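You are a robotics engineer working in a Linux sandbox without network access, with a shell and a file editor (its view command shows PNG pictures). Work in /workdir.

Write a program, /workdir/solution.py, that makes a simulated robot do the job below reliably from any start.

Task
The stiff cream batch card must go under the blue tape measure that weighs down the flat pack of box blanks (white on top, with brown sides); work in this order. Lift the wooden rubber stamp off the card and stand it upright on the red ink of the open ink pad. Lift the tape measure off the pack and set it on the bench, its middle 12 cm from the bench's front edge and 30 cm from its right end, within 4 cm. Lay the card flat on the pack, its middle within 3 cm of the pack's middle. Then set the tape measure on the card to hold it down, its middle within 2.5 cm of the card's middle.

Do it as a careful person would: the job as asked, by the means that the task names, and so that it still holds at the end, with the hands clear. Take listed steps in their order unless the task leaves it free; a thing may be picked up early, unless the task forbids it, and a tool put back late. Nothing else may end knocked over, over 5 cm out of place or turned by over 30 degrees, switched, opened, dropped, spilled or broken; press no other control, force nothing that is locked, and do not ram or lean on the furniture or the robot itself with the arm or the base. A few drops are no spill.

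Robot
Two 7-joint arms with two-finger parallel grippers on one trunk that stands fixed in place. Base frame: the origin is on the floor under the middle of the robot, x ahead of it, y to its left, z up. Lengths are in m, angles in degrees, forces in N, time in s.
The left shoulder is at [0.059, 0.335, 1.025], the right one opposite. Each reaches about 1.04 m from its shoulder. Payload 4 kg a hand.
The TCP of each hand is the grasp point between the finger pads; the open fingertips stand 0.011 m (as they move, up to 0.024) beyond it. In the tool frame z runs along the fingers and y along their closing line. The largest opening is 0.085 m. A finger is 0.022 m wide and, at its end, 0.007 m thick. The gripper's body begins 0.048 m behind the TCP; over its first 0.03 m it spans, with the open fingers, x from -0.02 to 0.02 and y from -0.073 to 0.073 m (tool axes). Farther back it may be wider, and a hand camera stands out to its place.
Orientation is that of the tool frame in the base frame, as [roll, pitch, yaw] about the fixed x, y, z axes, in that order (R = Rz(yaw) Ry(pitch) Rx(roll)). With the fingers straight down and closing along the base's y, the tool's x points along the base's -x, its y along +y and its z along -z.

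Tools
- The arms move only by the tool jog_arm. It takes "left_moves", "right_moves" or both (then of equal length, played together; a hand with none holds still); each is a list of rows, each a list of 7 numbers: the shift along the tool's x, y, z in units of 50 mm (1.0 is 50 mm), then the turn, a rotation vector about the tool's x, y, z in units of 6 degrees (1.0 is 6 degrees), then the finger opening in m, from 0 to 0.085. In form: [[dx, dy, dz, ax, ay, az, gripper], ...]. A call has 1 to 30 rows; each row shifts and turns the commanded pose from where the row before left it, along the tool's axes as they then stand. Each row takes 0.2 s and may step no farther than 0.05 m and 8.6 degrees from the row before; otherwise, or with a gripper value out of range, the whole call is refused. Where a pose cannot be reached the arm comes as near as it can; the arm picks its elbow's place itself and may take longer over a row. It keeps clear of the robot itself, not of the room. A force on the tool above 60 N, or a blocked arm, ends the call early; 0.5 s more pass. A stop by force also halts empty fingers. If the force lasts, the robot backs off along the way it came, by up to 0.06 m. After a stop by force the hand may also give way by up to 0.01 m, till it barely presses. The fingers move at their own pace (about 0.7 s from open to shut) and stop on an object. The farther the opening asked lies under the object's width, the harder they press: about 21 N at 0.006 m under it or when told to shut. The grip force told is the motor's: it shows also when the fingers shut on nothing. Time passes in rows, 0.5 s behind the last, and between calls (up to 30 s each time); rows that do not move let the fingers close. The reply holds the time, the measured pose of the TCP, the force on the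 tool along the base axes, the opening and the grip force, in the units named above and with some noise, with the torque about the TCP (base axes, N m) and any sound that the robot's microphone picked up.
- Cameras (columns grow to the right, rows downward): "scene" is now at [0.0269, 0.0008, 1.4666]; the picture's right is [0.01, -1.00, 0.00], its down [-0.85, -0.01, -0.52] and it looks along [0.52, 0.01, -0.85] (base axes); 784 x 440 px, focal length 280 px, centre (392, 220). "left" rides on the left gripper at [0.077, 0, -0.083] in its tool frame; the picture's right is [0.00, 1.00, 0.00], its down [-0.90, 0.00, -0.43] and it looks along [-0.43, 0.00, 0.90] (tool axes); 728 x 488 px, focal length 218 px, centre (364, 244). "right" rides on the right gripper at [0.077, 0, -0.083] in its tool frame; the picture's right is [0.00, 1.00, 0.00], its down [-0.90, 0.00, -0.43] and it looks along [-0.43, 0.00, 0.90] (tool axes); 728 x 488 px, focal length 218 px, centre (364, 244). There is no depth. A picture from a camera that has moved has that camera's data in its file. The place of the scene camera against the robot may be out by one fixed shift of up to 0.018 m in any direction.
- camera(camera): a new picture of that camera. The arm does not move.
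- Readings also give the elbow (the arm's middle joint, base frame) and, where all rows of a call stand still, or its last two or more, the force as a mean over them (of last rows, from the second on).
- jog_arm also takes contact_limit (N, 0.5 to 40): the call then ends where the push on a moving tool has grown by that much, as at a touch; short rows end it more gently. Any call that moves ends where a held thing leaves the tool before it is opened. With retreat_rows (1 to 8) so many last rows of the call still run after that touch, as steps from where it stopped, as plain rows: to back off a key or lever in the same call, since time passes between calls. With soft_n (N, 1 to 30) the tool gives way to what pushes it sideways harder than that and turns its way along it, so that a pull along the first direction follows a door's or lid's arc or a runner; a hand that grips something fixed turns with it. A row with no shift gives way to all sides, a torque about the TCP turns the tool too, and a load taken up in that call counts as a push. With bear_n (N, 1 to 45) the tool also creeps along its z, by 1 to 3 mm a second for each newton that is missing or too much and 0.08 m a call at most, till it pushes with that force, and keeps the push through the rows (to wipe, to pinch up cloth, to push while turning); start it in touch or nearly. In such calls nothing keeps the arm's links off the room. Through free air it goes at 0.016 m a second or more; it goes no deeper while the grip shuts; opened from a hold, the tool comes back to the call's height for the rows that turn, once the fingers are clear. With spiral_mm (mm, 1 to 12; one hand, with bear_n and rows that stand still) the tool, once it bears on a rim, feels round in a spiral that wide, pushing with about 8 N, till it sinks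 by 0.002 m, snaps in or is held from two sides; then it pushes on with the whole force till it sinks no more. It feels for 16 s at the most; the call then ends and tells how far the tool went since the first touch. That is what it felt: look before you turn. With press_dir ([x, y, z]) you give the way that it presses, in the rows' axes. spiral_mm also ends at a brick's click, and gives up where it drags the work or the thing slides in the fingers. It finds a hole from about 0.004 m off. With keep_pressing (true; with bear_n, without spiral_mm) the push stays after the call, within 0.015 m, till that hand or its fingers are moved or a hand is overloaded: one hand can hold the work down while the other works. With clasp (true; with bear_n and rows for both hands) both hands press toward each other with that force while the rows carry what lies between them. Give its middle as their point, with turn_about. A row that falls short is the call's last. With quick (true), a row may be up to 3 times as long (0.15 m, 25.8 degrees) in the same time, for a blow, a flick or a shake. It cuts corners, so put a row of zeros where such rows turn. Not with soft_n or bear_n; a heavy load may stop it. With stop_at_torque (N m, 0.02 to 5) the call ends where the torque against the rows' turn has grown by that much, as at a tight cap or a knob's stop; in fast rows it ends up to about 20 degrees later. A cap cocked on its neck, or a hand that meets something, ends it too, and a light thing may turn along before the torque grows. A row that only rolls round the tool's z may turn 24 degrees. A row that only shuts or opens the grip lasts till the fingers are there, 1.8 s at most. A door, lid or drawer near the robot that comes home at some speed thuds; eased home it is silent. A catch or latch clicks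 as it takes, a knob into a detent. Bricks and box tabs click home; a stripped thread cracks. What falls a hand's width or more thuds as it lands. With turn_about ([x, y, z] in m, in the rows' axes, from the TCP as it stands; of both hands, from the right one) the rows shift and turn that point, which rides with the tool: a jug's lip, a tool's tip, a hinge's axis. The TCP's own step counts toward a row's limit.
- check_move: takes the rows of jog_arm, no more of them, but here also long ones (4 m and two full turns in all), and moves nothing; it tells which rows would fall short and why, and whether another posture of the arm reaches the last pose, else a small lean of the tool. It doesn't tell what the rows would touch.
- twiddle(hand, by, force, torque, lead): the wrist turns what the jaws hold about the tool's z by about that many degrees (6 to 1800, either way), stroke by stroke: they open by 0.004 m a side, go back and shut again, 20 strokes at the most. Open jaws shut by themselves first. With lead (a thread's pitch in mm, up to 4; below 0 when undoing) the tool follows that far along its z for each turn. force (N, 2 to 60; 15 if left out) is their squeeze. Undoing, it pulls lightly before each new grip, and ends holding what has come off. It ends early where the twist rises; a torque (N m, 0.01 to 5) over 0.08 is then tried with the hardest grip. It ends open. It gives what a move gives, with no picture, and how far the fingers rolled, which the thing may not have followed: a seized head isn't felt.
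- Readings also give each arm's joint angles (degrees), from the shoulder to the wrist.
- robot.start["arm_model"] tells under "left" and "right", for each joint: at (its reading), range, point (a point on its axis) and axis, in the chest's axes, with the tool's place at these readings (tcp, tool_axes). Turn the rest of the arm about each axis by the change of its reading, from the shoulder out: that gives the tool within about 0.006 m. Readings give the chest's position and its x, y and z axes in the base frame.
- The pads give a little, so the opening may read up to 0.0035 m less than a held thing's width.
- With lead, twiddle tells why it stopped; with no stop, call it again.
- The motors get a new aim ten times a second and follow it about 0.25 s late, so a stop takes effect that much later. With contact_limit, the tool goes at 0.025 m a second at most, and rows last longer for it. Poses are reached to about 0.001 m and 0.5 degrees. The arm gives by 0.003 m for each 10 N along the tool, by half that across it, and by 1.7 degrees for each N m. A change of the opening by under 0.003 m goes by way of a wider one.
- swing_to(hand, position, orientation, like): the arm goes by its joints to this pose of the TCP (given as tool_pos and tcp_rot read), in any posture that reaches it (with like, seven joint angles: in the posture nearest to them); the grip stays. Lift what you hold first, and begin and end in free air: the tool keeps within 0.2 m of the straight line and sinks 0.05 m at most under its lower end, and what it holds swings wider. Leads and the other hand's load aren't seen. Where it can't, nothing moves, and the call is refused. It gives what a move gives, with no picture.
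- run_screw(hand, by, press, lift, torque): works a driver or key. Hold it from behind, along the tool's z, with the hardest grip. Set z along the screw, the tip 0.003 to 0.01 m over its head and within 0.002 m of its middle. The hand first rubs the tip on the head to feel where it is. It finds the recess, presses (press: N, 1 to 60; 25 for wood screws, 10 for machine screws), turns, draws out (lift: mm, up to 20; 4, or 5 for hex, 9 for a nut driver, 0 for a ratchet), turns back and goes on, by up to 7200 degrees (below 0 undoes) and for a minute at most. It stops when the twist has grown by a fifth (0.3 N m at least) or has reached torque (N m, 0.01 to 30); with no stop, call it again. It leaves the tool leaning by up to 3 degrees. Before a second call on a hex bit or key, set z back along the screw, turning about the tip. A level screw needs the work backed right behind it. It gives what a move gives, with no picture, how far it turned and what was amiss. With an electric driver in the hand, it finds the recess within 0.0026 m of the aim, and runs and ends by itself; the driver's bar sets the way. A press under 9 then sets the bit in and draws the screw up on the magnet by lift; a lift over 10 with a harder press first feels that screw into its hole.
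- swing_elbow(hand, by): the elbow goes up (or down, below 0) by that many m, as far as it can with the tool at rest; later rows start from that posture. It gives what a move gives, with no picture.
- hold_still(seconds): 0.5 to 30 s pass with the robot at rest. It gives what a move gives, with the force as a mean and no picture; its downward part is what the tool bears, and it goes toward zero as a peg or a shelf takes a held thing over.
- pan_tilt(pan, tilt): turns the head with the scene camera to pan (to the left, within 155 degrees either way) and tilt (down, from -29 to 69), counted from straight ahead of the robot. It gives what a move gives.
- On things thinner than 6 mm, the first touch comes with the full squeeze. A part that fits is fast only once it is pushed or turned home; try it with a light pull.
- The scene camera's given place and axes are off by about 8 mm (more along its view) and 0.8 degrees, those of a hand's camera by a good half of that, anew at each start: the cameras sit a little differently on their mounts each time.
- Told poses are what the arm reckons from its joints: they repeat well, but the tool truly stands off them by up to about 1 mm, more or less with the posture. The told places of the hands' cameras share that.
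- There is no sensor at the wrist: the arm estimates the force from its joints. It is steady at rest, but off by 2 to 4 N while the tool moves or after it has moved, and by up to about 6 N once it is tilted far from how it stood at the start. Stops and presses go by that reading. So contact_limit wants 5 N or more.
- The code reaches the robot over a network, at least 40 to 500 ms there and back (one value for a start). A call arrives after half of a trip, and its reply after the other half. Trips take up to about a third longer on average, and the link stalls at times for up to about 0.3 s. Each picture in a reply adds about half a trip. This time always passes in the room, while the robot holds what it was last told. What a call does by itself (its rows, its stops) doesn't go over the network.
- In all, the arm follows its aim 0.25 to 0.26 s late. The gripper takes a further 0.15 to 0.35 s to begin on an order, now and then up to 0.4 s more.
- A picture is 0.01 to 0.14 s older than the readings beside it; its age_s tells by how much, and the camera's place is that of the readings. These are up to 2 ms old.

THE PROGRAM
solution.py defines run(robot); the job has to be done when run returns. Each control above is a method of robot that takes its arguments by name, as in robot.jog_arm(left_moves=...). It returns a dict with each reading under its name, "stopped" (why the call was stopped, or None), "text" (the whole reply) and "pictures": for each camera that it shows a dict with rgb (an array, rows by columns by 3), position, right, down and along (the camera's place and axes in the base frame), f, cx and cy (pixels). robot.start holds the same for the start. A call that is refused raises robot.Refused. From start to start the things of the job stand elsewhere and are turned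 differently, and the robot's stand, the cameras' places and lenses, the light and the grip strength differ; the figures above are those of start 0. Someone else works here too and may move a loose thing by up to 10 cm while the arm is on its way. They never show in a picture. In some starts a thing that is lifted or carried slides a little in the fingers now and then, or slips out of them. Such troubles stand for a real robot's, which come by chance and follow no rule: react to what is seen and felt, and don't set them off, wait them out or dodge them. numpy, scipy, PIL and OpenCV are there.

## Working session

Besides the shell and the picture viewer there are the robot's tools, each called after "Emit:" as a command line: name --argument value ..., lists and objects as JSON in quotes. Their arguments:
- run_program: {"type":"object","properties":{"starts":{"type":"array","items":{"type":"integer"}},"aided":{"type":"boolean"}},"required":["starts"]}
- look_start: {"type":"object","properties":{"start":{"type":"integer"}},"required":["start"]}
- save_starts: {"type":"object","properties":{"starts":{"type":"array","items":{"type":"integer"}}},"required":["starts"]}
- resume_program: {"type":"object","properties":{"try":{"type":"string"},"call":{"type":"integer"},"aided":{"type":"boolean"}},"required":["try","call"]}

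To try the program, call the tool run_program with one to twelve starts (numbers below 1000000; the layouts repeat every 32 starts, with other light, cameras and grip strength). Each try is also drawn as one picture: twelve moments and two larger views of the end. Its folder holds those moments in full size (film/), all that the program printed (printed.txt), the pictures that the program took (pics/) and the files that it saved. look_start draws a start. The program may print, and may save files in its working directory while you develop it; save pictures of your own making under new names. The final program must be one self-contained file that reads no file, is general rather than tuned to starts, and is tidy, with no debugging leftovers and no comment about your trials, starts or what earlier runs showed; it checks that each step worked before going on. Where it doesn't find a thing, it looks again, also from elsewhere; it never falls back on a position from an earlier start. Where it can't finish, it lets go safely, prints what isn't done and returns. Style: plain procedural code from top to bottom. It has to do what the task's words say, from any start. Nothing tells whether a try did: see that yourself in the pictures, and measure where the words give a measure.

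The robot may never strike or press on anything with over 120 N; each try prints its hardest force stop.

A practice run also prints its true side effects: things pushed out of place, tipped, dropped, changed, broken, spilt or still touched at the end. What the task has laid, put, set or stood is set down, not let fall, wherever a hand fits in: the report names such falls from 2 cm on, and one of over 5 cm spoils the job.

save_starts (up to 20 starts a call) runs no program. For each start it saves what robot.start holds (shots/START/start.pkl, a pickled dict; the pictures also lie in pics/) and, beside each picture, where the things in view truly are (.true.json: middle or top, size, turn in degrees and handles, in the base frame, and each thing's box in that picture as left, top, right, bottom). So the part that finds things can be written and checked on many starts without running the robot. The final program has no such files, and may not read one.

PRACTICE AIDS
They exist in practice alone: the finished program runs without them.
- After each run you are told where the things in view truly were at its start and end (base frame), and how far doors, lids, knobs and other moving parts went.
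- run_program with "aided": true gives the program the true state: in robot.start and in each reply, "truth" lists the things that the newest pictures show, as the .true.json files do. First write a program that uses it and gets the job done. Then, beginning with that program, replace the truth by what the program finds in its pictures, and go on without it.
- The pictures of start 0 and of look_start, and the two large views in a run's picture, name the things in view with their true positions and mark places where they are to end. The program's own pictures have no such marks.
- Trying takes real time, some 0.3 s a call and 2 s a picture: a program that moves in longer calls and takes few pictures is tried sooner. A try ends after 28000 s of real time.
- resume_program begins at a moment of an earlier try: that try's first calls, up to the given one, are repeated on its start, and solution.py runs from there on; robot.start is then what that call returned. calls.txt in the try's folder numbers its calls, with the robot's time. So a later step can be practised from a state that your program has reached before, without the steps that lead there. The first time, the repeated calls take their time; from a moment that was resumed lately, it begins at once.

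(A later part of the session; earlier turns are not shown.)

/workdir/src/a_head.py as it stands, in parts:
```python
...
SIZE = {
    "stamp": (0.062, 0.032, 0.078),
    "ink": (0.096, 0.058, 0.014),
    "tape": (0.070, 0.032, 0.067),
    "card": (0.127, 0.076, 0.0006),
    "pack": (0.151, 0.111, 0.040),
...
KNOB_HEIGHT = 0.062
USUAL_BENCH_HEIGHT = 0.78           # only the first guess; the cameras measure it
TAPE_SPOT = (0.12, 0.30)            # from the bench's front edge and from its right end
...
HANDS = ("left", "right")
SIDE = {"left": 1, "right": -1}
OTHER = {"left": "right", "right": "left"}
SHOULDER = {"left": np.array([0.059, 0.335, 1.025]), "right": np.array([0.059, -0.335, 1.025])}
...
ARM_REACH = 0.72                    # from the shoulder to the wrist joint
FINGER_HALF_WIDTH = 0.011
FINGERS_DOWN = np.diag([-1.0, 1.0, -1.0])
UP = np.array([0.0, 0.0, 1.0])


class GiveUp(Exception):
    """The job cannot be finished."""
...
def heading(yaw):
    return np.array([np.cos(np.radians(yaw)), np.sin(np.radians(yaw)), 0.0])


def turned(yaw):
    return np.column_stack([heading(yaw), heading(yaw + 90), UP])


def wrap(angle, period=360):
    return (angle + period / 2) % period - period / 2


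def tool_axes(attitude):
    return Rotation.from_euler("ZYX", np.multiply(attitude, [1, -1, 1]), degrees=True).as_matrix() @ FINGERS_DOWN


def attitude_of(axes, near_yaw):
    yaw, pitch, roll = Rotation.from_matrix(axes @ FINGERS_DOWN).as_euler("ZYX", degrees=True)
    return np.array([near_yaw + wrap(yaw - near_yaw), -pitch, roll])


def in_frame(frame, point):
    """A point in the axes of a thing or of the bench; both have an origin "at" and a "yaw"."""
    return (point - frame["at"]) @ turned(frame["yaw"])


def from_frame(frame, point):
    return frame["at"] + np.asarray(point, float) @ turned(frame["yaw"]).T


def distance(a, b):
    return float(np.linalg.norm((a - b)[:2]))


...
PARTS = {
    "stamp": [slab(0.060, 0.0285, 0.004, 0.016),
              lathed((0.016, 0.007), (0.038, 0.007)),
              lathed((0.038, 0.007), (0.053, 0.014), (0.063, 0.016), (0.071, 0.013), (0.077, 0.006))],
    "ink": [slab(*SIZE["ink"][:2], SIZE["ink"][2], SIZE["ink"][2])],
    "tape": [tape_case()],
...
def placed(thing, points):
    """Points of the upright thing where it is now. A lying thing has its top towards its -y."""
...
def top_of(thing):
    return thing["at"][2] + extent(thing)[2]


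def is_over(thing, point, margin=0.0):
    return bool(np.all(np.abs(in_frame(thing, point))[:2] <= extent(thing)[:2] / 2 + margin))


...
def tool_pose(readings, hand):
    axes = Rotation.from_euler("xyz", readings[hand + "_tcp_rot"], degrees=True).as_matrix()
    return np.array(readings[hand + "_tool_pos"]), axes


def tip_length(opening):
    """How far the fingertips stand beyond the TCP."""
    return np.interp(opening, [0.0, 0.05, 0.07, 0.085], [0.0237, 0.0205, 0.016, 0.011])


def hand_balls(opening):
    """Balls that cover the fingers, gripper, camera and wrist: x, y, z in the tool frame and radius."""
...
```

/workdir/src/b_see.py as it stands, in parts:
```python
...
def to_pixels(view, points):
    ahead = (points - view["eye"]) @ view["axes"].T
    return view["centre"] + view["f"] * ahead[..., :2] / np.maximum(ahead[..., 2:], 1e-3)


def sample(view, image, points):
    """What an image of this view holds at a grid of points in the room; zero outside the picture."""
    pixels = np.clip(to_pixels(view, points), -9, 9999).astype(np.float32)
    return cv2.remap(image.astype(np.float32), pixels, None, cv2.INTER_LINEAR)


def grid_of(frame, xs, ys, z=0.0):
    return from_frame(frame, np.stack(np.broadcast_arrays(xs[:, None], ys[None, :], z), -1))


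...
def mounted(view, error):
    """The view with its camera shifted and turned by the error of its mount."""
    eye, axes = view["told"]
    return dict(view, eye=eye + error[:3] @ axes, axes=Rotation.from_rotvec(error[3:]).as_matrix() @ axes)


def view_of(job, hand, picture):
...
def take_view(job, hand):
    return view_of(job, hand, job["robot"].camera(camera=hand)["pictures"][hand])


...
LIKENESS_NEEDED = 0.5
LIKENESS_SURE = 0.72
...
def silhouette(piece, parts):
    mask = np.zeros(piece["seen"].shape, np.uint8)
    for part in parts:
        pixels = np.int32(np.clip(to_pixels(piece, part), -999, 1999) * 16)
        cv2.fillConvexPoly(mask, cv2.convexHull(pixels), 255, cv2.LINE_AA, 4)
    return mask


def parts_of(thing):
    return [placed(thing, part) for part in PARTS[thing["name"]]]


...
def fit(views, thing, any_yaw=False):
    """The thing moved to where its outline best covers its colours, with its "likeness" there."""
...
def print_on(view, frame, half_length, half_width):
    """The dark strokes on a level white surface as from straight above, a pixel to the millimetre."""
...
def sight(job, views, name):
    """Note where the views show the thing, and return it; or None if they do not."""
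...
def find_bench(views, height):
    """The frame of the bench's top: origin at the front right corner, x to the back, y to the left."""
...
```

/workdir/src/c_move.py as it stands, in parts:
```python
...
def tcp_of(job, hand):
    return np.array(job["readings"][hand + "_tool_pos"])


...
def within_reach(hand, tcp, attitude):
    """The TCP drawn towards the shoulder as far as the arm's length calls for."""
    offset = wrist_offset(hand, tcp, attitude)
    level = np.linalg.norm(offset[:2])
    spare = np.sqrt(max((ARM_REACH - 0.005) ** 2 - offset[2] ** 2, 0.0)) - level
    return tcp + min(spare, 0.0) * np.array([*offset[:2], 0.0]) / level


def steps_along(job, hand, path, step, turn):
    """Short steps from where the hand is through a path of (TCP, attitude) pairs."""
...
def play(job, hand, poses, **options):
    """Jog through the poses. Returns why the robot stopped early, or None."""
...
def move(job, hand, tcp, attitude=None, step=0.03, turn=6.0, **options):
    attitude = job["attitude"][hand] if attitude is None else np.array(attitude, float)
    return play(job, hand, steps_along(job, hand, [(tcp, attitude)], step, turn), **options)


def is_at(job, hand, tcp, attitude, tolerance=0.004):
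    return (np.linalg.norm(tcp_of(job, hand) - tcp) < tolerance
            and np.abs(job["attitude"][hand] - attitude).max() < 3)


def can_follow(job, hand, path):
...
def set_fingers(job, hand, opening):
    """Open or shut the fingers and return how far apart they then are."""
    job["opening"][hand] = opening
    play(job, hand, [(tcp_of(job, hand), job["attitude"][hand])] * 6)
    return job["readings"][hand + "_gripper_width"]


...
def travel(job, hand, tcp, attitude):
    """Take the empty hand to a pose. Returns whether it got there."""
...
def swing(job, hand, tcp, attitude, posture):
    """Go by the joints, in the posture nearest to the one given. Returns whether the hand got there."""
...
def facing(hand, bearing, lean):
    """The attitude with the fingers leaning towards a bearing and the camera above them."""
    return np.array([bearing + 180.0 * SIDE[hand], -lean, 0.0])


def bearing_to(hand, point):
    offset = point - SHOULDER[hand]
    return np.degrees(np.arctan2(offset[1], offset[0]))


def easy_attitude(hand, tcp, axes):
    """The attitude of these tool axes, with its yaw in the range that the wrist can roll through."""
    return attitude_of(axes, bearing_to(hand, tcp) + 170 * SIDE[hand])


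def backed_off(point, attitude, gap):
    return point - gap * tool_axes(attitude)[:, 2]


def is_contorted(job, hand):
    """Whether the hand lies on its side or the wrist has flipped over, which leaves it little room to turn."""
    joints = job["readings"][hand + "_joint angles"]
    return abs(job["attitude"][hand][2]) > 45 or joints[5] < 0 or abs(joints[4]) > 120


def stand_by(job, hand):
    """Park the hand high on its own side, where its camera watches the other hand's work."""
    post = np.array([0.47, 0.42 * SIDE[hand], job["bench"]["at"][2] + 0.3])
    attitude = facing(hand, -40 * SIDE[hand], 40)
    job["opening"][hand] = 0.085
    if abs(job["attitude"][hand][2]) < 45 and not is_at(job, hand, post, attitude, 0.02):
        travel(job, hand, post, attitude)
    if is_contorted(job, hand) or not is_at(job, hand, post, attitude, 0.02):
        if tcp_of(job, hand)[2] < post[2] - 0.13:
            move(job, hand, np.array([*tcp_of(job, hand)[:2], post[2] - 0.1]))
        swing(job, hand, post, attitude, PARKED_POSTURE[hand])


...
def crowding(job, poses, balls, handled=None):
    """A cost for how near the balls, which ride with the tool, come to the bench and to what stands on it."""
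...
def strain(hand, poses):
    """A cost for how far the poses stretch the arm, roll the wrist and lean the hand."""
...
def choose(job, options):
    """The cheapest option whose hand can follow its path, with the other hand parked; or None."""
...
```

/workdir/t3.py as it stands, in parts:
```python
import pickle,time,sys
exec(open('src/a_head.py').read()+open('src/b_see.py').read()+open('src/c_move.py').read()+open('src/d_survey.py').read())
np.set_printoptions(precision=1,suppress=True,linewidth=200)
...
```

```bash
cd /workdir; python - <<'EOF'
s=open('src/a_head.py').read()
s=s.replace('''FINGER_HALF_WIDTH = 0.011
''','''FINGER_HALF_WIDTH = 0.011
PARKED_POSTURE = (-29, 6, 13, 107, -45, 67, 100)        # joint angles: elbow up, wrist not flipped
PINCH_POSTURE = (-20, 70, 0, 125, -95, 90, -60)         # joint angles: the right hand level and low
''')
open('src/a_head.py','w').write(s)
s=open('src/c_move.py').read()
s=s.replace("PARKED_POSTURE[hand]","PARKED_POSTURE")
open('src/c_move.py','w').write(s)
EOF
cat > src/d_survey.py <<'EOF'
# ---------------------------------------------------------------- looking around

OVERVIEWS = ((0.2, 0, 35), (0.25, 25, 40), (0.3, -25, 25))      # the hands' y, bearing and lean
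CALIBRATION_LOOKS = ((-60, 15), (60, 30), (150, 0))             # swing about the place and lean
CLOSE_LOOKS = ((0, 20), (60, 30), (-50, 20), (20, 10), (100, 15))
BENEATH = {"stamp": ("ink",), "card": ("pack",), "tape": ("pack", "card")}


def overview(job, y, bearing, lean):
    """A view of the whole bench from each hand."""
    for hand in HANDS:
        job["opening"][hand] = 0.085
        tcp = np.array([0.47, y * SIDE[hand], job["bench"]["at"][2] + 0.32])
        travel(job, hand, tcp, facing(hand, bearing * SIDE[hand], lean))
    return [take_view(job, hand) for hand in HANDS]


def hover_over(job, hand, point, swing_by, lean, least_gap=0.2):
    """Point the fingers at a place from some way off, so that the camera sees it ahead of them."""
    attitude = facing(hand, bearing_to(hand, point) - swing_by * SIDE[hand], lean)
    for gap in least_gap + np.arange(0.0, 0.15, 0.04):
        tcp = within_reach(hand, backed_off(point, attitude, gap), attitude)
        if crowding(job, [(tcp, attitude)], hand_balls(0.085)) == 0:
            break
    job["opening"][hand] = 0.085
    travel(job, hand, tcp, attitude)


def find(job, name):
    """Look at the thing and at what it rests on from close by, and from elsewhere if need be."""
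    things = job["things"]
    for attempt, (swing_by, lean) in enumerate(CLOSE_LOOKS):
        place = things[name]["at"]
        names = [n for n in BENEATH.get(name, ()) if distance(things[n]["at"], place) < 0.15] + [name]
        hand = min(HANDS, key=lambda h: distance(SHOULDER[h], place))
        stand_by(job, OTHER[hand])
        hover_over(job, hand, place, swing_by, lean)
        view = take_view(job, hand)
        missing = [n for n in names if not sight(job, [view], n)]
        if not missing and distance(things[name]["at"], place) < 0.05:
            return view
        if missing and attempt in (1, 3):
            stand_by(job, hand)
            views = overview(job, *OVERVIEWS[attempt // 2])
            for n in missing:
                sight(job, views, n)
    raise GiveUp("cannot see the " + (missing or names)[-1])


def adjust_cameras(job, sightings):
    """Solve for the errors of the camera mounts and the bench's height.

    Each sighting is a view, a thing's name and the pixel of its middle. Returns the share of them that agree.
    """
    names = sorted({name for _, name, _ in sightings})

    def misses(x):
        places = {name: np.array([*x[13 + 2 * i:15 + 2 * i], x[12] + SIZE[name][2]]) for i, name in enumerate(names)}
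        errors = dict(zip(HANDS, x[:12].reshape(2, 6)))
        seen = [to_pixels(mounted(view, errors[view["hand"]]), places[name]) - pixel for view, name, pixel in sightings]
        return np.concatenate(seen + [0.5 * x[:12] / np.tile([0.004] * 3 + [0.007] * 3, 2)])

    guess = np.concatenate([np.zeros(12), job["bench"]["at"][2:]] + [job["things"][name]["at"][:2] for name in names])
    rough = least_squares(misses, guess, loss="soft_l1", f_scale=0.7, x_scale=0.005)
    solved = least_squares(misses, rough.x, loss="cauchy", f_scale=1.0, x_scale=0.005)
    job["mount"] = dict(zip(HANDS, solved.x[:12].reshape(2, 6)))
    rise = (solved.x[12] - job["bench"]["at"][2]) * UP
    for frame in [job["bench"], *job["things"].values()]:
        frame["at"] = frame["at"] + rise
    return np.mean(np.linalg.norm(solved.fun[:-12].reshape(-1, 2), axis=1) < 2.5)


def calibrate(job, views):
    """Correct the cameras by seeing the same things from several sides. Returns all the views, corrected."""
    things = job["things"]
    for hand, neighbour in (("left", "pack"), ("right", "ink")):
        stand_by(job, OTHER[hand])
        for swing_by, lean in CALIBRATION_LOOKS:
            hover_over(job, hand, 0.7 * things["card"]["at"] + 0.3 * things[neighbour]["at"], swing_by, lean, 0.22)
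            views = views + [take_view(job, hand)]
    fits = [(view, fit([view], things[name])) for view in views for name in ("card", "pack", "ink")]
    sightings = [(view, thing["name"], to_pixels(view, thing["at"] + SIZE[thing["name"]][2] * UP))
                 for view, thing in fits if thing["likeness"] > LIKENESS_SURE]
    agreeing = adjust_cameras(job, sightings) if len(sightings) >= 12 else 0.0
    return [mounted(view, job["mount"][view["hand"]]) for view in views], agreeing > 0.8


def map_clutter(job, views):
    """Points that fill whatever else stands on the bench: where no view sees through to the green."""
    open_pixels = []
    for view in views:
        known = silhouette(view, [part for thing in job["things"].values() for part in parts_of(thing)])
        open_pixels.append((view["masks"]["green"] | (cv2.dilate(known, np.ones((7, 7))) > 0)) * view["seen"])
    solid, points = True, [np.zeros(3)]
    for z in np.arange(0.005, 0.27, 0.01):
        grid = grid_of(job["bench"], np.arange(0.03, 0.6, 0.01), np.arange(0.02, 1.2, 0.01), z)
        times_seen = sum(sample(view, view["seen"], grid) > 0.99 for view in views)
        seen_through = sum(sample(view, image, grid) > 0.5 for view, image in zip(views, open_pixels))
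        solid = solid & (times_seen >= 2) & (seen_through == 0)
        points += list(grid[solid])
    job["clutter"] = cKDTree(points)


def first_sight(job):
    """Find the bench and all the things from high up. Returns the views that show them."""
    for pose in OVERVIEWS:
        views = overview(job, *pose)
        bench = find_bench(views, job["bench"]["at"][2])
        if bench:
            job["bench"] = bench
            for name in ("pack", "ink", "card", "stamp", "tape"):
                sight(job, views, name)
            if len(job["things"]) == len(SIZE):
                return views
    raise GiveUp("cannot see the " + ", ".join(name for name in SIZE if name not in job["things"]))


def survey(job):
    for _ in range(3):
        views, consistent = calibrate(job, first_sight(job))
        if consistent:
            break
        for hand in HANDS:
            stand_by(job, hand)
    job["bench"] = find_bench(views, job["bench"]["at"][2]) or job["bench"]
    for name in ("pack", "ink", "card", "stamp", "tape"):
        sight(job, views, name)
    map_clutter(job, views)


EOF
cat > src/e_carry.py <<'EOF'
# ---------------------------------------------------------------- moving the stamp and the tape measure

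LIFT = 0.02


def grips_of(thing):
    """The ways to hold the thing: TCP and attitude in its upright frame, its width there and a cost."""
    name = thing["name"]
    length, width, height = SIZE[name]
    if thing["lying"]:
        middle, across = (KNOB_HEIGHT, width) if name == "stamp" else (height / 2, length)
        return [{"point": backed_off(middle * UP, attitude, 0.016), "attitude": attitude, "width": across, "cost": 0.0}
                for attitude in ((90, -45, 0), (-90, 45, 0))]
    if name == "stamp":
        ways = [(KNOB_HEIGHT, yaw, width, 0.0) for yaw in range(0, 360, 15)]
    else:
        ways = [(0.04, yaw, length if yaw % 180 else width, 1.5 if yaw % 180 else 0.0) for yaw in range(0, 360, 90)]
    return [{"point": z * UP, "attitude": (yaw, -lean, 0), "width": across, "cost": cost}
            for z, yaw, across, cost in ways for lean in (10, 20, 30, 40, 50)]


def opening_for(grip):
    return min(grip["width"] + 0.038, 0.085)


def hand_pose(hand, thing, grip):
    thing_axes = (placed(thing, np.eye(3)) - placed(thing, np.zeros(3))).T
    tcp = placed(thing, grip["point"])
    return tcp, easy_attitude(hand, tcp, thing_axes @ tool_axes(grip["attitude"]))


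def loaded_balls(grip):
    """The balls of the hand and of the thing that it holds."""
    load = np.array([(-0.016, 0, 0.02), (0.016, 0, 0.02), (-0.014, 0, 0.048), (0.014, 0, 0.048)])
    load = (load - grip["point"]) @ tool_axes(grip["attitude"])
    return np.vstack([hand_balls(opening_for(grip)), np.column_stack([load, [0.02] * 4])])


def way_in(pose):
    return [(backed_off(*pose, 0.08), pose[1]), pose]


def way_down(pose, rise):
    """Short of the goal, from where the camera sees it past the load; over the goal; on it."""
    tcp, attitude = pose
    return [(tcp + rise * UP + 0.08 * heading(attitude[0]), attitude), (tcp + rise * UP, attitude), pose]


def plan_transfer(job, name, goals):
    """The hand and the grip that suit both where the thing is and where it is to go."""
    options = []
    for hand in HANDS:
        for grip in grips_of(job["things"][name]):
            taking = way_in(hand_pose(hand, job["things"][name], grip))
            if not np.isfinite(strain(hand, taking)):
                continue
            cost = grip["cost"] + crowding(job, taking, hand_balls(opening_for(grip)), name)
            for goal in goals:
                putting = way_down(hand_pose(hand, goal, grip), LIFT + 0.01)
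                turn = abs(putting[0][1][0] - taking[0][1][0])
                total = cost + goal["cost"] + strain(hand, taking + putting) + turn / 300
                if np.isfinite(total):
                    total += crowding(job, putting, loaded_balls(grip), name)
                    options.append({"cost": total, "hand": hand, "grip": grip, "path": taking + putting})
    return choose(job, options)


def has_stayed(before, now):
    return (now is not None and now["lying"] == before["lying"] and np.linalg.norm(now["at"] - before["at"]) < 0.012
            and abs(wrap(now["yaw"] - before["yaw"])) < 15)


def holds(job, hand, grip):
    return abs(job["readings"][hand + "_gripper_width"] - grip["width"]) < 0.012


def let_go(job, hand, opening=0.07):
    set_fingers(job, hand, opening)
    move(job, hand, backed_off(tcp_of(job, hand), job["attitude"][hand], 0.08))


def pick_up(job, hand, name, grip):
    """Look once more from just short of the thing, then grip it. Returns whether it is held."""
    before = job["things"][name]
    job["opening"][hand] = 0.085
    if not travel(job, hand, *way_in(hand_pose(hand, before, grip))[0]):
        return False
    thing = sight(job, [take_view(job, hand)], name)
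    if not has_stayed(before, thing):
        return False
    tcp, attitude = hand_pose(hand, thing, grip)
    job["opening"][hand] = opening_for(grip)
    move(job, hand, backed_off(tcp, attitude, 0.06), attitude, step=0.008)
    move(job, hand, tcp, attitude, step=0.005, contact_limit=9)
    if is_at(job, hand, tcp, attitude, 0.006):
        set_fingers(job, hand, 0.0)
        if holds(job, hand, grip):
            return True
    let_go(job, hand, opening_for(grip))
    return False


def plan_carry(job, hand, name, grip, goals, first_lift):
    """The lowest clear way from where the thing is held to one of the goals."""
    here, attitude = tcp_of(job, hand), job["attitude"][hand]
    options = []
    for goal in goals:
        pose = hand_pose(hand, goal, grip)
        for rise in LIFT + np.array([0.0, 0.03, 0.07, 0.12]):
            start = np.array([*here[:2], max(here[2] + first_lift, pose[0][2] + rise)])
            path = [(start, attitude)] + way_down(pose, rise)
            cost = goal["cost"] + strain(hand, path) + abs(pose[1][0] - attitude[0]) / 300 + 6 * rise
            if np.isfinite(cost):
                cost += crowding(job, steps_along(job, hand, path, 0.03, 15.0)[1:-1], loaded_balls(grip), name)
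                options.append({"cost": cost, "hand": hand, "path": path, "goal": goal})
    options.sort(key=lambda option: option["cost"])
    return next((option for option in options[:20] if can_follow(job, hand, option["path"])), None)


def carry(job, hand, name, grip, goals_of, watched):
    """Bring the held thing over its goal, checking on the way that the goal is still there. Returns the goal."""
    first_lift = LIFT + (0.06 if job["things"][name]["lying"] else 0.0)
    for _ in range(3):
        plan = plan_carry(job, hand, name, grip, goals_of(job), first_lift)
        if plan is None or play(job, hand, steps_along(job, hand, plan["path"][:2], 0.015, 5.0)):
            return None
        view = take_view(job, hand) if watched else None
        for other in watched:
            sight(job, [view], other)
        goal = min(goals_of(job), key=lambda g: distance(g["at"], plan["goal"]["at"])
                   + abs(wrap(g["yaw"] - plan["goal"]["yaw"])) / 1000)
        if has_stayed(plan["goal"], goal):
            tcp, attitude = hand_pose(hand, goal, grip)
            attitude[0] = job["attitude"][hand][0] + wrap(attitude[0] - job["attitude"][hand][0])
            over = np.array([*tcp[:2], plan["path"][2][0][2]])
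            path = [(over, attitude), (tcp + 0.015 * UP, attitude)]
            return None if play(job, hand, steps_along(job, hand, path, 0.012, 5.0)) else goal
        first_lift = 0.0
    return None


def touch_down(job, hand, lowest):
    """Lower the hand until it, or what it holds, rests on something."""
    for _ in range(4):
        start = tcp_of(job, hand)
        move(job, hand, np.array([*start[:2], lowest]), step=0.002, contact_limit=5)
        if start[2] - tcp_of(job, hand)[2] < 0.003:
            break


def transfer(job, name, goals_of, watched):
    """One try at setting the thing down on one of its goals; ends by looking where it now is."""
    plan = plan_transfer(job, name, goals_of(job))
    if plan and pick_up(job, plan["hand"], name, plan["grip"]):
        hand, grip = plan["hand"], plan["grip"]
        goal = carry(job, hand, name, grip, goals_of, watched)
        if holds(job, hand, grip):
            touch_down(job, hand, job["bench"]["at"][2] + 0.02)
        job["things"][name] = goal or dict(job["things"][name], at=tcp_of(job, hand) - grip["point"][2] * UP)
        let_go(job, hand, opening_for(grip))
    find(job, name)


def upright_at(name, at, yaw, cost=0.0):
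    return {"name": name, "at": at, "yaw": yaw, "lying": False, "cost": cost}


def places_on_ink(job):
    ink = job["things"]["ink"]
    return [upright_at("stamp", ink["at"] + SIZE["ink"][2] * UP, ink["yaw"] + turn) for turn in (0, 180)]


def places_aside(job):
    spot = from_frame(job["bench"], [*TAPE_SPOT, 0.0])
    shifts = [np.zeros(3)] + [0.018 * heading(a) for a in range(0, 360, 90)]
    return [upright_at("tape", spot + shift, yaw, 30 * np.linalg.norm(shift))
            for shift in shifts for yaw in range(0, 360, 30)]


def places_on_card(job):
    card = job["things"]["card"]
    return [upright_at("tape", card["at"], card["yaw"] + turn, abs(wrap(turn, 180)) / 150) for turn in range(0, 360, 30)]


EOF
cat > src/f_card.py <<'EOF'
# ---------------------------------------------------------------- moving the card

CARD_INSET = 0.014                  # how far inside the bench's edge the card's middle is pushed
PINCH_BEARING = 68                  # of the level fingers, from the bench's back towards its left
PINCH_DEPTH = 0.025
LAYING_TILT = 15


def outline_of(card):
    corners = placed(card, PARTS["card"][0][:4])
    return np.vstack([np.linspace(a, b, 60) for a, b in zip(corners, np.roll(corners, 1, axis=0))])


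def plan_push(job, stroke, opening, leans):
    """A hand and its path for taking the two fingertips' front corners through (point, bearing) pairs.

    A positive lean has the fingers pointing against the push, so that they cannot ride up on the card.
    """
    options = []
    first_point, first_bearing = stroke[0]
    for hand in HANDS:
        for lean in leans:
            for way in ((first_bearing, -lean, 0), (first_bearing + 180, lean, 0)):
                path = []
                for point, bearing in stroke:
                    attitude = easy_attitude(hand, first_point, tool_axes(way)) + [bearing - first_bearing, 0, 0]
                    across, _, along = tool_axes(attitude).T
                    front = across * np.sign(across @ heading(bearing))
                    path.append((point - tip_length(opening) * along - FINGER_HALF_WIDTH * front, attitude))
                path = [(path[0][0] + 0.07 * UP, path[0][1])] + path
                cost = strain(hand, path) + crowding(job, path, hand_balls(opening))
                options.append({"cost": cost, "hand": hand, "path": path[:2] + path[-1:], "stroke": path[1:]})
    return choose(job, options)


def reach_card(job, plan, opening):
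    """Bring the fingertips over the start of the push. Returns whether the card is still where it was."""
    hand, before = plan["hand"], job["things"]["card"]
    job["opening"][hand] = 0.085
    arrived = travel(job, hand, *plan["path"][0])
    card = sight(job, [take_view(job, hand)], "card")
    job["opening"][hand] = opening
    return arrived and card is not None and distance(card["at"], before["at"]) < 0.008 \
        and abs(wrap(card["yaw"] - before["yaw"], 180)) < 6


def push_card_to_edge(job):
    """Push the card by its far edge until it sticks out over the bench's front, squaring it on the way."""
    bench, card = job["bench"], job["things"]["card"]
    skew = wrap(card["yaw"] - bench["yaw"] - 90, 180)
    bearing, middle, swung = bench["yaw"] + 180 + skew, card["at"], 0.0
    behind = SIZE["card"][1] / 2
    stroke = [(middle - (behind + 0.012) * heading(bearing), bearing), (middle - behind * heading(bearing), bearing)]
    while abs(swung) < 30 and (room := in_frame(bench, middle)[0] - CARD_INSET - 0.0005 * abs(swung)) > 0.0005:
        turn = np.clip(skew - swung, -3, 3)
        bearing, swung = bearing - turn, swung + turn
        middle = middle + min(room, 0.004) * heading(bearing)
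        stroke.append((middle - behind * heading(bearing), bearing))
    plan = plan_push(job, stroke, 0.07, (8, 16, 24, 32))
    if plan and reach_card(job, plan, 0.07):
        hand, (start, attitude) = plan["hand"], plan["stroke"][0]
        move(job, hand, start + 0.008 * UP, step=0.01)
        touch_down(job, hand, start[2] - 0.01)
        height = tcp_of(job, hand)[2]
        if abs(height - start[2]) < 0.006:
            path = [(np.array([*tcp[:2], height]), angles) for tcp, angles in plan["stroke"][1:]]
            play(job, hand, steps_along(job, hand, path, 0.006, 4.0), bear_n=4,
                 press_dir=(-UP @ tool_axes(attitude)).tolist())
            job["things"]["card"] = dict(card, at=middle, yaw=card["yaw"] - swung)
        move(job, hand, tcp_of(job, hand) + 0.06 * UP, step=0.012)
    find_card(job)


def push_card_onto_pack(job):
    """Push the edge that sticks out most until it is flush with the pack's side."""
    pack, card = job["things"]["pack"], job["things"]["card"]
    sides = [(pack["yaw"] + 90 * k, SIZE["pack"][k % 2] / 2) for k in range(4)]
    overhang, bearing, half = max((((outline_of(card) - pack["at"]) @ heading(yaw)).max() - half, yaw, half)
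                                  for yaw, half in sides)
    outwards = heading(bearing)
    side = card["at"] + (half - (card["at"] - pack["at"]) @ outwards) * outwards - 0.008 * UP
    stroke = [(side + gap * outwards, bearing + 180) for gap in (overhang + 0.012, 0.003)]
    plan = plan_push(job, stroke, 0.04, (-24, -12, 0, 12, 24))
    if plan and reach_card(job, plan, 0.04):
        hand = plan["hand"]
        move(job, hand, plan["stroke"][0][0] + 0.03 * UP, step=0.008)
        if not move(job, hand, *plan["stroke"][0], step=0.005, contact_limit=9):
            move(job, hand, *plan["stroke"][1], step=0.004, contact_limit=9)
            move(job, hand, tcp_of(job, hand) + 0.008 * outwards)
        move(job, hand, tcp_of(job, hand) + 0.07 * UP)
    find_card(job)


def pinch_pose(job):
    """The level right hand with its fingers on the card's overhanging corner, just clear of the bench."""
    outline = in_frame(job["bench"], outline_of(job["things"]["card"]))
    right_end = outline[outline[:, 0] < -0.01, 1].min()
    corner = from_frame(job["bench"], [-0.005, right_end + PINCH_DEPTH - 2 * FINGER_HALF_WIDTH * heading(PINCH_BEARING)[0], 0.002])
    attitude = np.array([job["bench"]["yaw"] + PINCH_BEARING - 90, 0.0, 90.0])
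    return backed_off(corner - FINGER_HALF_WIDTH * heading(attitude[0]), attitude, tip_length(0.0)), attitude


def laying_pose(job, card):
    """The hand's pose with the held card's far end on the pack and the fingers beside the pack's end."""
    pack = job["things"]["pack"]
    turn = turned(wrap(pack["yaw"] - card["yaw"], 180))
    axes, offset = turn @ tool_axes(job["attitude"]["right"]), turn @ (tcp_of(job, "right") - card["at"])
    along = heading(pack["yaw"]) * np.sign(heading(pack["yaw"]) @ axes[:, 2])
    tips = (offset + tip_length(0.0) * axes[:, 2]) @ along + FINGER_HALF_WIDTH * abs(axes[:, 0] @ along)
    middle = pack["at"] - (SIZE["pack"][0] / 2 + 0.013 + tips) * along + (SIZE["pack"][2] + 0.002) * UP
    far_end = middle + SIZE["card"][0] / 2 * along
    tilt = Rotation.from_rotvec(LAYING_TILT * np.cross(UP, along), degrees=True).as_matrix()
    return far_end + tilt @ (middle + offset - far_end), attitude_of(tilt @ axes, job["attitude"]["right"][0]), along


def pinch_card(job):
    """Take the card by its corner while the left hand watches. Returns whether the fingers shut on it."""
    before = job["things"]["card"]
    tcp, attitude = pinch_pose(job)
    job["opening"]["right"] = 0.04
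    if move(job, "right", backed_off(tcp, attitude, 0.05), attitude, step=0.02):
        return False
    card = sight(job, [take_view(job, "left")], "card")
    if card is None or distance(card["at"], before["at"]) > 0.008:
        return False
    job["things"]["card"] = before
    move(job, "right", tcp, attitude, step=0.005, contact_limit=9)
    if not is_at(job, "right", tcp, attitude):
        move(job, "right", backed_off(tcp, attitude, 0.05))
        return False
    set_fingers(job, "right", 0.0)
    return True


def lay_card(job):
    """Carry the pinched card to the pack and let it down there by opening the fingers."""
    card, pinched_at = job["things"]["card"], tcp_of(job, "right")
    height = top_of(job["things"]["pack"]) + 0.05
    halfway = np.array([*(pinched_at + laying_pose(job, card)[0])[:2] / 2, height])
    path = [(np.array([*pinched_at[:2], height]), job["attitude"]["right"]), (halfway, job["attitude"]["right"])]
    lost = play(job, "right", steps_along(job, "right", path, 0.012, 4.0))
    card = dict(card, at=card["at"] + tcp_of(job, "right") - pinched_at + 0.002 * UP)
    job["things"]["card"] = card
    if lost:
        return
    view = take_view(job, "left")
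    sight(job, [view], "pack")
    held = fit([view], fit([view], card))
    if held["likeness"] > LIKENESS_NEEDED:
        card = held
    tcp, attitude, along = laying_pose(job, card)
    path = [(np.array([*tcp[:2], height]), attitude), (tcp, attitude)]
    lost = play(job, "right", steps_along(job, "right", path, 0.01, 3.0))
    job["things"]["card"] = dict(card, at=tcp_of(job, "right") + SIZE["card"][0] / 2 * along)
    if not lost:
        still = [[0.0] * 6 + [opening] for opening in np.linspace(0.006, 0.08, 12).tolist() + [0.08] * 3]
        job["readings"], job["opening"]["right"] = job["robot"].jog_arm(right_moves=still), 0.08
        move(job, "right", tcp - 0.05 * along, step=0.01)


def lift_card_onto_pack(job):
    """One try at pinching the overhanging card and laying it on the pack."""
    tcp, attitude = pinch_pose(job)
    entry = backed_off(tcp, attitude, 0.05) + 0.1 * UP
    for hand in HANDS:
        stand_by(job, hand)
    if swing(job, "right", entry, attitude, PINCH_POSTURE):
        hover_over(job, "left", (job["things"]["card"]["at"] + job["things"]["pack"]["at"]) / 2, 45, 30, 0.28)
        if pinch_card(job):
            lay_card(job)
        here = tcp_of(job, "right")
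        job["opening"]["right"] = 0.08
        path = [(np.array([*here[:2], entry[2] + 0.01]), job["attitude"]["right"]), (entry, attitude)]
        play(job, "right", steps_along(job, "right", path, 0.025, 5.0))
    stand_by(job, "right")
    find_card(job)


def find_card(job):
    """Find the card and, while it lies bare on the bench, note its print."""
    view = find(job, "card")
    card = job["things"]["card"]
    if not rests_on(card, job["things"]["pack"]):
        job["print"] = print_on(view, card, *(round(500 * side) - 5 for side in SIZE["card"][:2]))


EOF
cat > src/g_main.py <<'EOF'
# ---------------------------------------------------------------- the job

MOST_TRIES = 7


def rests_on(thing, support):
    return is_over(support, thing["at"]) and abs(thing["at"][2] - top_of(support)) < 0.005 and not thing["lying"]


def stamp_is_on_ink(job):
    stamp, ink = job["things"]["stamp"], job["things"]["ink"]
    return rests_on(stamp, ink) and all(is_over(ink, corner, -0.002) for corner in parts_of(stamp)[0])


def tape_is_aside(job):
    tape = job["things"]["tape"]
    return (distance(tape["at"], from_frame(job["bench"], [*TAPE_SPOT, 0.0])) < 0.03
            and tape["at"][2] < job["bench"]["at"][2] + 0.005 and not tape["lying"])


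def tape_is_on_card(job):
    tape, card = job["things"]["tape"], job["things"]["card"]
    return rests_on(tape, card) and distance(tape["at"], card["at"]) < 0.017


def card_is_on_pack(job):
    card, pack = job["things"]["card"], job["things"]["pack"]
    return rests_on(card, pack) and distance(card["at"], pack["at"]) < (0.028 if tape_is_on_card(job) else 0.025)


def stand_stamp_on_ink(job):
    transfer(job, "stamp", places_on_ink, ("ink",))


def set_tape_aside(job):
    transfer(job, "tape", places_aside, ())


def set_tape_on_card(job):
    transfer(job, "tape", places_on_card, ("pack", "card"))


def next_step(job):
    """What to do next, going by where the things were last seen; None when the job is done."""
    card = job["things"]["card"]
    if not stamp_is_on_ink(job):
        return stand_stamp_on_ink
    if card_is_on_pack(job):
        return None if tape_is_on_card(job) else set_tape_on_card
    if not tape_is_aside(job):
        return set_tape_aside
    if job["print"] is None:
        return find_card
    if rests_on(card, job["things"]["pack"]):
        return push_card_onto_pack
    if in_frame(job["bench"], card["at"])[0] > CARD_INSET + 0.004:
        return push_card_to_edge
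    return lift_card_onto_pack


def work(job):
    """Take step after step; each ends with a look, so that one that went wrong comes up again."""
    tries = {}
    while step := next_step(job):
        tries[step] = tries.get(step, 0) + 1
        if tries[step] > MOST_TRIES:
            raise GiveUp("could not " + step.__name__.replace("_", " "))
        for hand in HANDS:
            if is_contorted(job, hand):
                stand_by(job, hand)
        step(job)
        if next_step(job) is None:
            find(job, "stamp")


def report(job):
    checks = {"the stamp on the ink": stamp_is_on_ink, "the card on the pack": card_is_on_pack,
              "the tape measure on the card": tape_is_on_card}
    undone = [words for words, check in checks.items() if len(job["things"]) < len(SIZE) or not check(job)]
    print("Not done: " + "; ".join(undone) + "." if undone else "Done.")


def run(robot):
    job = {
        "robot": robot,
        "readings": robot.start,
        "attitude": {hand: attitude_of(tool_pose(robot.start, hand)[1], 140 * SIDE[hand]) for hand in HANDS},
        "opening": {hand: 0.085 for hand in HANDS},
        "mount": {hand: np.zeros(6) for hand in HANDS},
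        "bench": {"at": USUAL_BENCH_HEIGHT * UP, "yaw": 0.0},
        "things": {},
        "clutter": cKDTree([np.zeros(3)]),
        "print": None,
    }
    try:
        survey(job)
        work(job)
    except (GiveUp, robot.Refused) as reason:
        print("Stopped:", reason)
    for hand in HANDS:
        if job["opening"][hand] == 0.0:
            touch_down(job, hand, job["bench"]["at"][2] + 0.02)
            let_go(job, hand)
        stand_by(job, hand)
    report(job)
EOF
cat > src/z_dev.py <<'EOF'


# ================================================================ DEV ONLY
import pickle, time, functools
_N = {'card': 'batch card', 'pack': 'pack of box blanks', 'ink': 'pad', 'stamp': 'rubber stamp', 'tape': 'tape measure'}
_D = {'truth': {}, 'log': [], 'lines': [], 'n': 0, 'job': None}
def _say(*a):
    t = _D['job']['readings']['time_s'] if _D['job'] else 0
    _D['lines'].append(f"[{_D['n']} {t:.0f}s] " + ' '.join(str(x) for x in a))
class _Robot:
    def __init__(self, robot):
        self._r = robot; self.start = robot.start; self.Refused = robot.Refused
        for t in robot.start.get('truth') or []: _D['truth'][t['name']] = t
    def __getattr__(self, name):
        def call(**kw):
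            try:
                r = getattr(self._r, name)(**kw)
            except self.Refused as e:
                _say('REFUSED', name, e); raise
            _D['n'] += 1
            if name == 'camera':
                for t in r.get('truth') or []:
                    o = _D['truth'].get(t['name']); _D['truth'][t['name']] = t
                    if o and 'centre' in t and np.linalg.norm(np.subtract(o['centre'], t['centre'])) > 0.003:
                        _say('   truth', t['name'], np.round(t['centre'], 3), 'yaw', t.get('yaw'), 'd', np.round(np.subtract(t['centre'], o['centre']) * 1000), {k: v for k, v in t.items() if k not in ('name', 'centre', 'yaw', 'size', 'box', 'top', 'handles')})
            elif name == 'check_move':
                if 'every row is in reach' not in r['text']: _say('   check', r['text'][:150].replace('\n', ' '))
            elif r.get('stopped') and 'as much as was asked' not in r['stopped']: _say('STOPPED', r['stopped'][:200])
            if name in ('jog_arm', 'swing_to') and ('sound' in r['text'].lower() or 'thud' in r['text'].lower() or 'short' in r['text'].lower()):
                _say('   text', [l[:160] for l in r['text'].split('\n') if 'sound' in l.lower() or 'thud' in l.lower() or 'short' in l.lower()])
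            return r
        return call
def _err(t):
    tr = _D['truth'].get(_N[t['name']])
    if not tr: return ''
    return f"err {np.round((t['at'] - tr.get('centre', tr.get('top')))[:2] * 1000).astype(int)} {wrap(t['yaw'] - tr['yaw'] + (90 if t['name'] == 'pack' else 0), 180):.0f}"
def _wrap(name, post=None, pre=None):
    f = globals()[name]
    @functools.wraps(f)
    def g(*a, **k):
        if a and isinstance(a[0], dict) and 'robot' in a[0]: _D['job'] = a[0]
        if pre: pre(*a, **k)
        r = f(*a, **k)
        if post: post(r, *a, **k)
        return r
    globals()[name] = g
def _view(v, job, hand):
    v['n'] = _D['n']
    _D['log'].append(dict(n=_D['n'], hand=hand, picture=dict(rgb=cv2.imencode('.png', v['rgb'])[1], f=v['f'], cx=v['centre'][0] + .5, cy=v['centre'][1] + .5, position=v['told'][0], right=v['told'][1][0], down=v['told'][1][1], along=v['told'][1][2]),
        readings={k: x for k, x in job['readings'].items() if k not in ('pictures', 'arm_model')}, truth=dict(_D['truth']),
        job=pickle.loads(pickle.dumps({k: job[k] for k in ('mount', 'bench', 'things', 'print')}))))
_wrap('take_view', _view)
_wrap('sight', lambda t, job, views, name: _say('   sight', name, views[0]['hand'] if len(views) == 1 else len(views), *([np.round(t['at'], 3), f"{t['yaw']:.0f}{' LYING' if t['lying'] else ''} L={t['likeness']:.2f}", _err(t)] if t else ['NONE'])))
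_wrap('adjust_cameras', lambda r, job, s: _say('calib', len(s), round(r, 2), 'z', round(job['bench']['at'][2], 4)))
_wrap('map_clutter', lambda r, job, v: (_say('bench', np.round(job['bench']['at'], 4), round(job['bench']['yaw'], 2)), _D.__setitem__('clutter', job['clutter'].data)))
_wrap('choose', lambda o, job, opts: _say('   choose', *([o['hand'], round(o['cost'], 2), np.round(o['path'][1][1]), np.round(o['path'][-1][1])] if o else ['NONE', len(opts)])))
_wrap('plan_carry', lambda o, job, *a: _say('   carry', *([round(o['cost'], 2), 'rise', round(o['path'][2][0][2] - o['path'][3][0][2], 3), np.round(o['path'][-1][1])] if o else ['NONE'])))
_wrap('pick_up', lambda r, job, hand, *a: _say('   pick_up', r, job['readings'][hand + '_gripper_width']))
_wrap('touch_down', lambda r, job, hand, low: _say('   touch', np.round(tcp_of(job, hand), 4), job['readings'][hand + '_force'], job['readings'][hand + '_gripper_width']))
_wrap('pinch_card', lambda r, job: _say('   pinch', r, job['readings']['right_gripper_width'], job['readings']['right_force']))
_wrap('laying_pose', lambda r, job, card: _say('   lay', np.round(r[0], 3), np.round(r[1]), 'card', np.round(card['at'], 3), round(card['yaw']), round(card['likeness'], 2), _err(card)))
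_wrap('travel', lambda r, job, hand, tcp, att: r or _say('TRAVEL SHORT', hand, np.round(tcp, 3), np.round(att), 'at', np.round(tcp_of(job, hand), 3), np.round(job['attitude'][hand]), np.round(job['readings'][hand + '_joint angles'])))
_wrap('swing', lambda r, job, hand, *a: _say('   swing', hand, r, np.round(job['readings'][hand + '_joint angles'])))
for _s in ('stand_stamp_on_ink', 'set_tape_aside', 'set_tape_on_card', 'push_card_onto_pack', 'push_card_to_edge', 'lift_card_onto_pack'):
    _wrap(_s, pre=lambda job, s=_s: (_say('STEP', s), _D.setdefault('steps', []).append(s)))
_run = run
def run(robot):
    t0 = time.process_time()
    try:
        _run(_Robot(robot))
    finally:
        _say('END cpu', round(time.process_time() - t0))
        open('trace.txt', 'w').write('\n'.join(_D['lines']) + '\n')
        pickle.dump((_D['log'], _D.get('clutter')), open('log.pkl', 'wb'))
        print(len(_D.get('steps', [])), 'steps', _D['lines'][-1])
EOF
cat > build.sh <<'EOF'
#!/bin/bash
cd /workdir
cat src/a_head.py src/b_see.py src/c_move.py src/d_survey.py src/e_carry.py src/f_card.py src/g_main.py > clean.py
if [ "$1" = final ]; then cp clean.py solution.py; else cat clean.py src/z_dev.py > solution.py; fi
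python -c "import ast;ast.parse(open('solution.py').read())"; python -m pyflakes clean.py 2>/dev/null; wc -l clean.py
EOF
chmod +x build.sh; ./build.sh; python --version; python -c "import solution"
```

```text
1243 clean.py
Python 3.13.15
```

```bash
cd /workdir; wc -l src/*; cat > t2.py <<'EOF'
import pickle,time,sys
from clean import *
np.set_printoptions(precision=1,suppress=True,linewidth=200)
N={'card':'batch card','pack':'pack of box blanks','ink':'pad','stamp':'rubber stamp','tape':'tape measure'}
def err(t,T):
    if not t: return 'NONE'
    tr=T[N[t['name']]]; n=t['name']
    return f"{n} {t['likeness']:.2f} {np.round((t['at']-tr.get('centre',tr.get('top')))[:2]*1000).astype(int)} {wrap(t['yaw']-tr['yaw']+(90 if n=='pack' else 0),180):.0f}{'L' if t['lying'] else ''}"
ims=[]
for s in (7,13,16,19):
    log,T0=pickle.load(open(f'runs/008_start{s}/log.pkl','rb'))
    T={}
    for e in log:
        for t in (e[4] or []): T.setdefault(t['name'],t)
    job={'mount':{h:np.zeros(6) for h in HANDS},'things':{},'print':None}
    V=[]
    for tag,h,p,r,_ in log:
        job['readings']=r; V.append(view_of(job,h,p))
    t0=time.time()
    job['bench']=b=find_bench(V[:2],0.78)
    print(s,' | '.join(err(sight(job,V[:2],n),T) for n in ("pack", "ink", "card", "stamp", "tape")),round(time.time()-t0,1))
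    if len(job['things'])<5: continue
    W=[V[i] for i in (0,1,2,4,5,6,8,9)]
    fits=[(v,fit([v],job['things'][n])) for v in W for n in ('card','pack','ink')]
    print('  ',[round(t['likeness'],2) for v,t in fits])
    S=[(v,t['name'],to_pixels(v,t['at']+SIZE[t['name']][2]*UP)) for v,t in fits if t['likeness']>LIKENESS_SURE]
    print('  ',len(S),adjust_cameras(job,S))
    W=[mounted(v,job['mount'][v['hand']]) for v in W]
    b=job['bench']=find_bench(W,job['bench']['at'][2]); print('  ',b['at']*1000,b['yaw'])
    print('  ',' | '.join(err(sight(job,W,n),T) for n in ("pack", "ink", "card", "stamp", "tape")),round(time.time()-t0,1))
    map_clutter(job,W); P=in_frame(b,job['clutter'].data[1:]); H=np.zeros((61,121))
    np.maximum.at(H,(np.round(P[:,0]*100).astype(int),np.round(P[:,1]*100).astype(int)),P[:,2])
    ims.append(cv2.resize(cv2.applyColorMap(np.uint8(H[::-1,::-1]/0.27*255),cv2.COLORMAP_JET),None,fx=4,fy=4,interpolation=0))
cv2.imwrite('view/m.png',np.vstack([np.hstack(ims[:2]),np.hstack((ims+ims)[2:4])]))
EOF
python t2.py
```

```text
  152 src/a_head.py
  306 src/b_see.py
  180 src/c_move.py
  130 src/d_survey.py
  184 src/e_carry.py
  186 src/f_card.py
  105 src/g_main.py
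   75 src/z_dev.py
 1318 total
7 pack 0.82 [ 3 -9] 0 | NONE | card 0.74 [ 0 -9] 1 | NONE | tape 0.66 [ 3 -9] -8 1.7
13 pack 0.92 [-2  5] 1 | ink 0.83 [-2  2] -0 | card 0.89 [-2  2] 0 | stamp 0.77 [-2  1] -3 | tape 0.80 [0 6] -2 1.6
   [0.99, 1.0, 0.92, 0.99, 0.98, 0.95, 0.98, 0.98, 0.99, 0.99, 0.98, 0.0, 0.97, 0.86, 0.94, 0.97, 1.0, 0.99, 0.97, 1.0, 0.95, 0.97, 0.99, 0.98]
   23 1.0
   [ 444.  -548.5  781.9] -0.39011270760054967
   pack 0.94 [1 0] -1 | ink 0.96 [-4  1] -0 | card 0.95 [-1  1] -0 | stamp 0.93 [-1  1] -1 | tape 0.80 [ 0 -1] -0 2.8
16 pack 0.92 [219 400] -25 | ink 0.67 [-1  2] -1 | NONE | stamp 0.56 [2 2] 9 | NONE 1.7
19 pack 0.85 [220 357] -23 | ink 0.64 [ 3 -1] -1 | card 0.68 [ 0 -7] -0 | stamp 0.62 [-1 -8] 0 | NONE 1.6Traceback (most recent call last):
  File "/workdir/t2.py", line 34, in <module>
    cv2.imwrite('view/m.png',np.vstack([np.hstack(ims[:2]),np.hstack((ims+ims)[2:4])]))
                                                           ~~~~~~~~~^^^^^^^^^^^^^^^^
    return _nx.concatenate(arrs, 1, dtype=dtype, casting=casting)
           ~~~~~~~~~~~~~~~^^^^^^^^^^^^^^^^^^^^^^^^^^^^^^^^^^^^^^^
ValueError: need at least one array to concatenate
```

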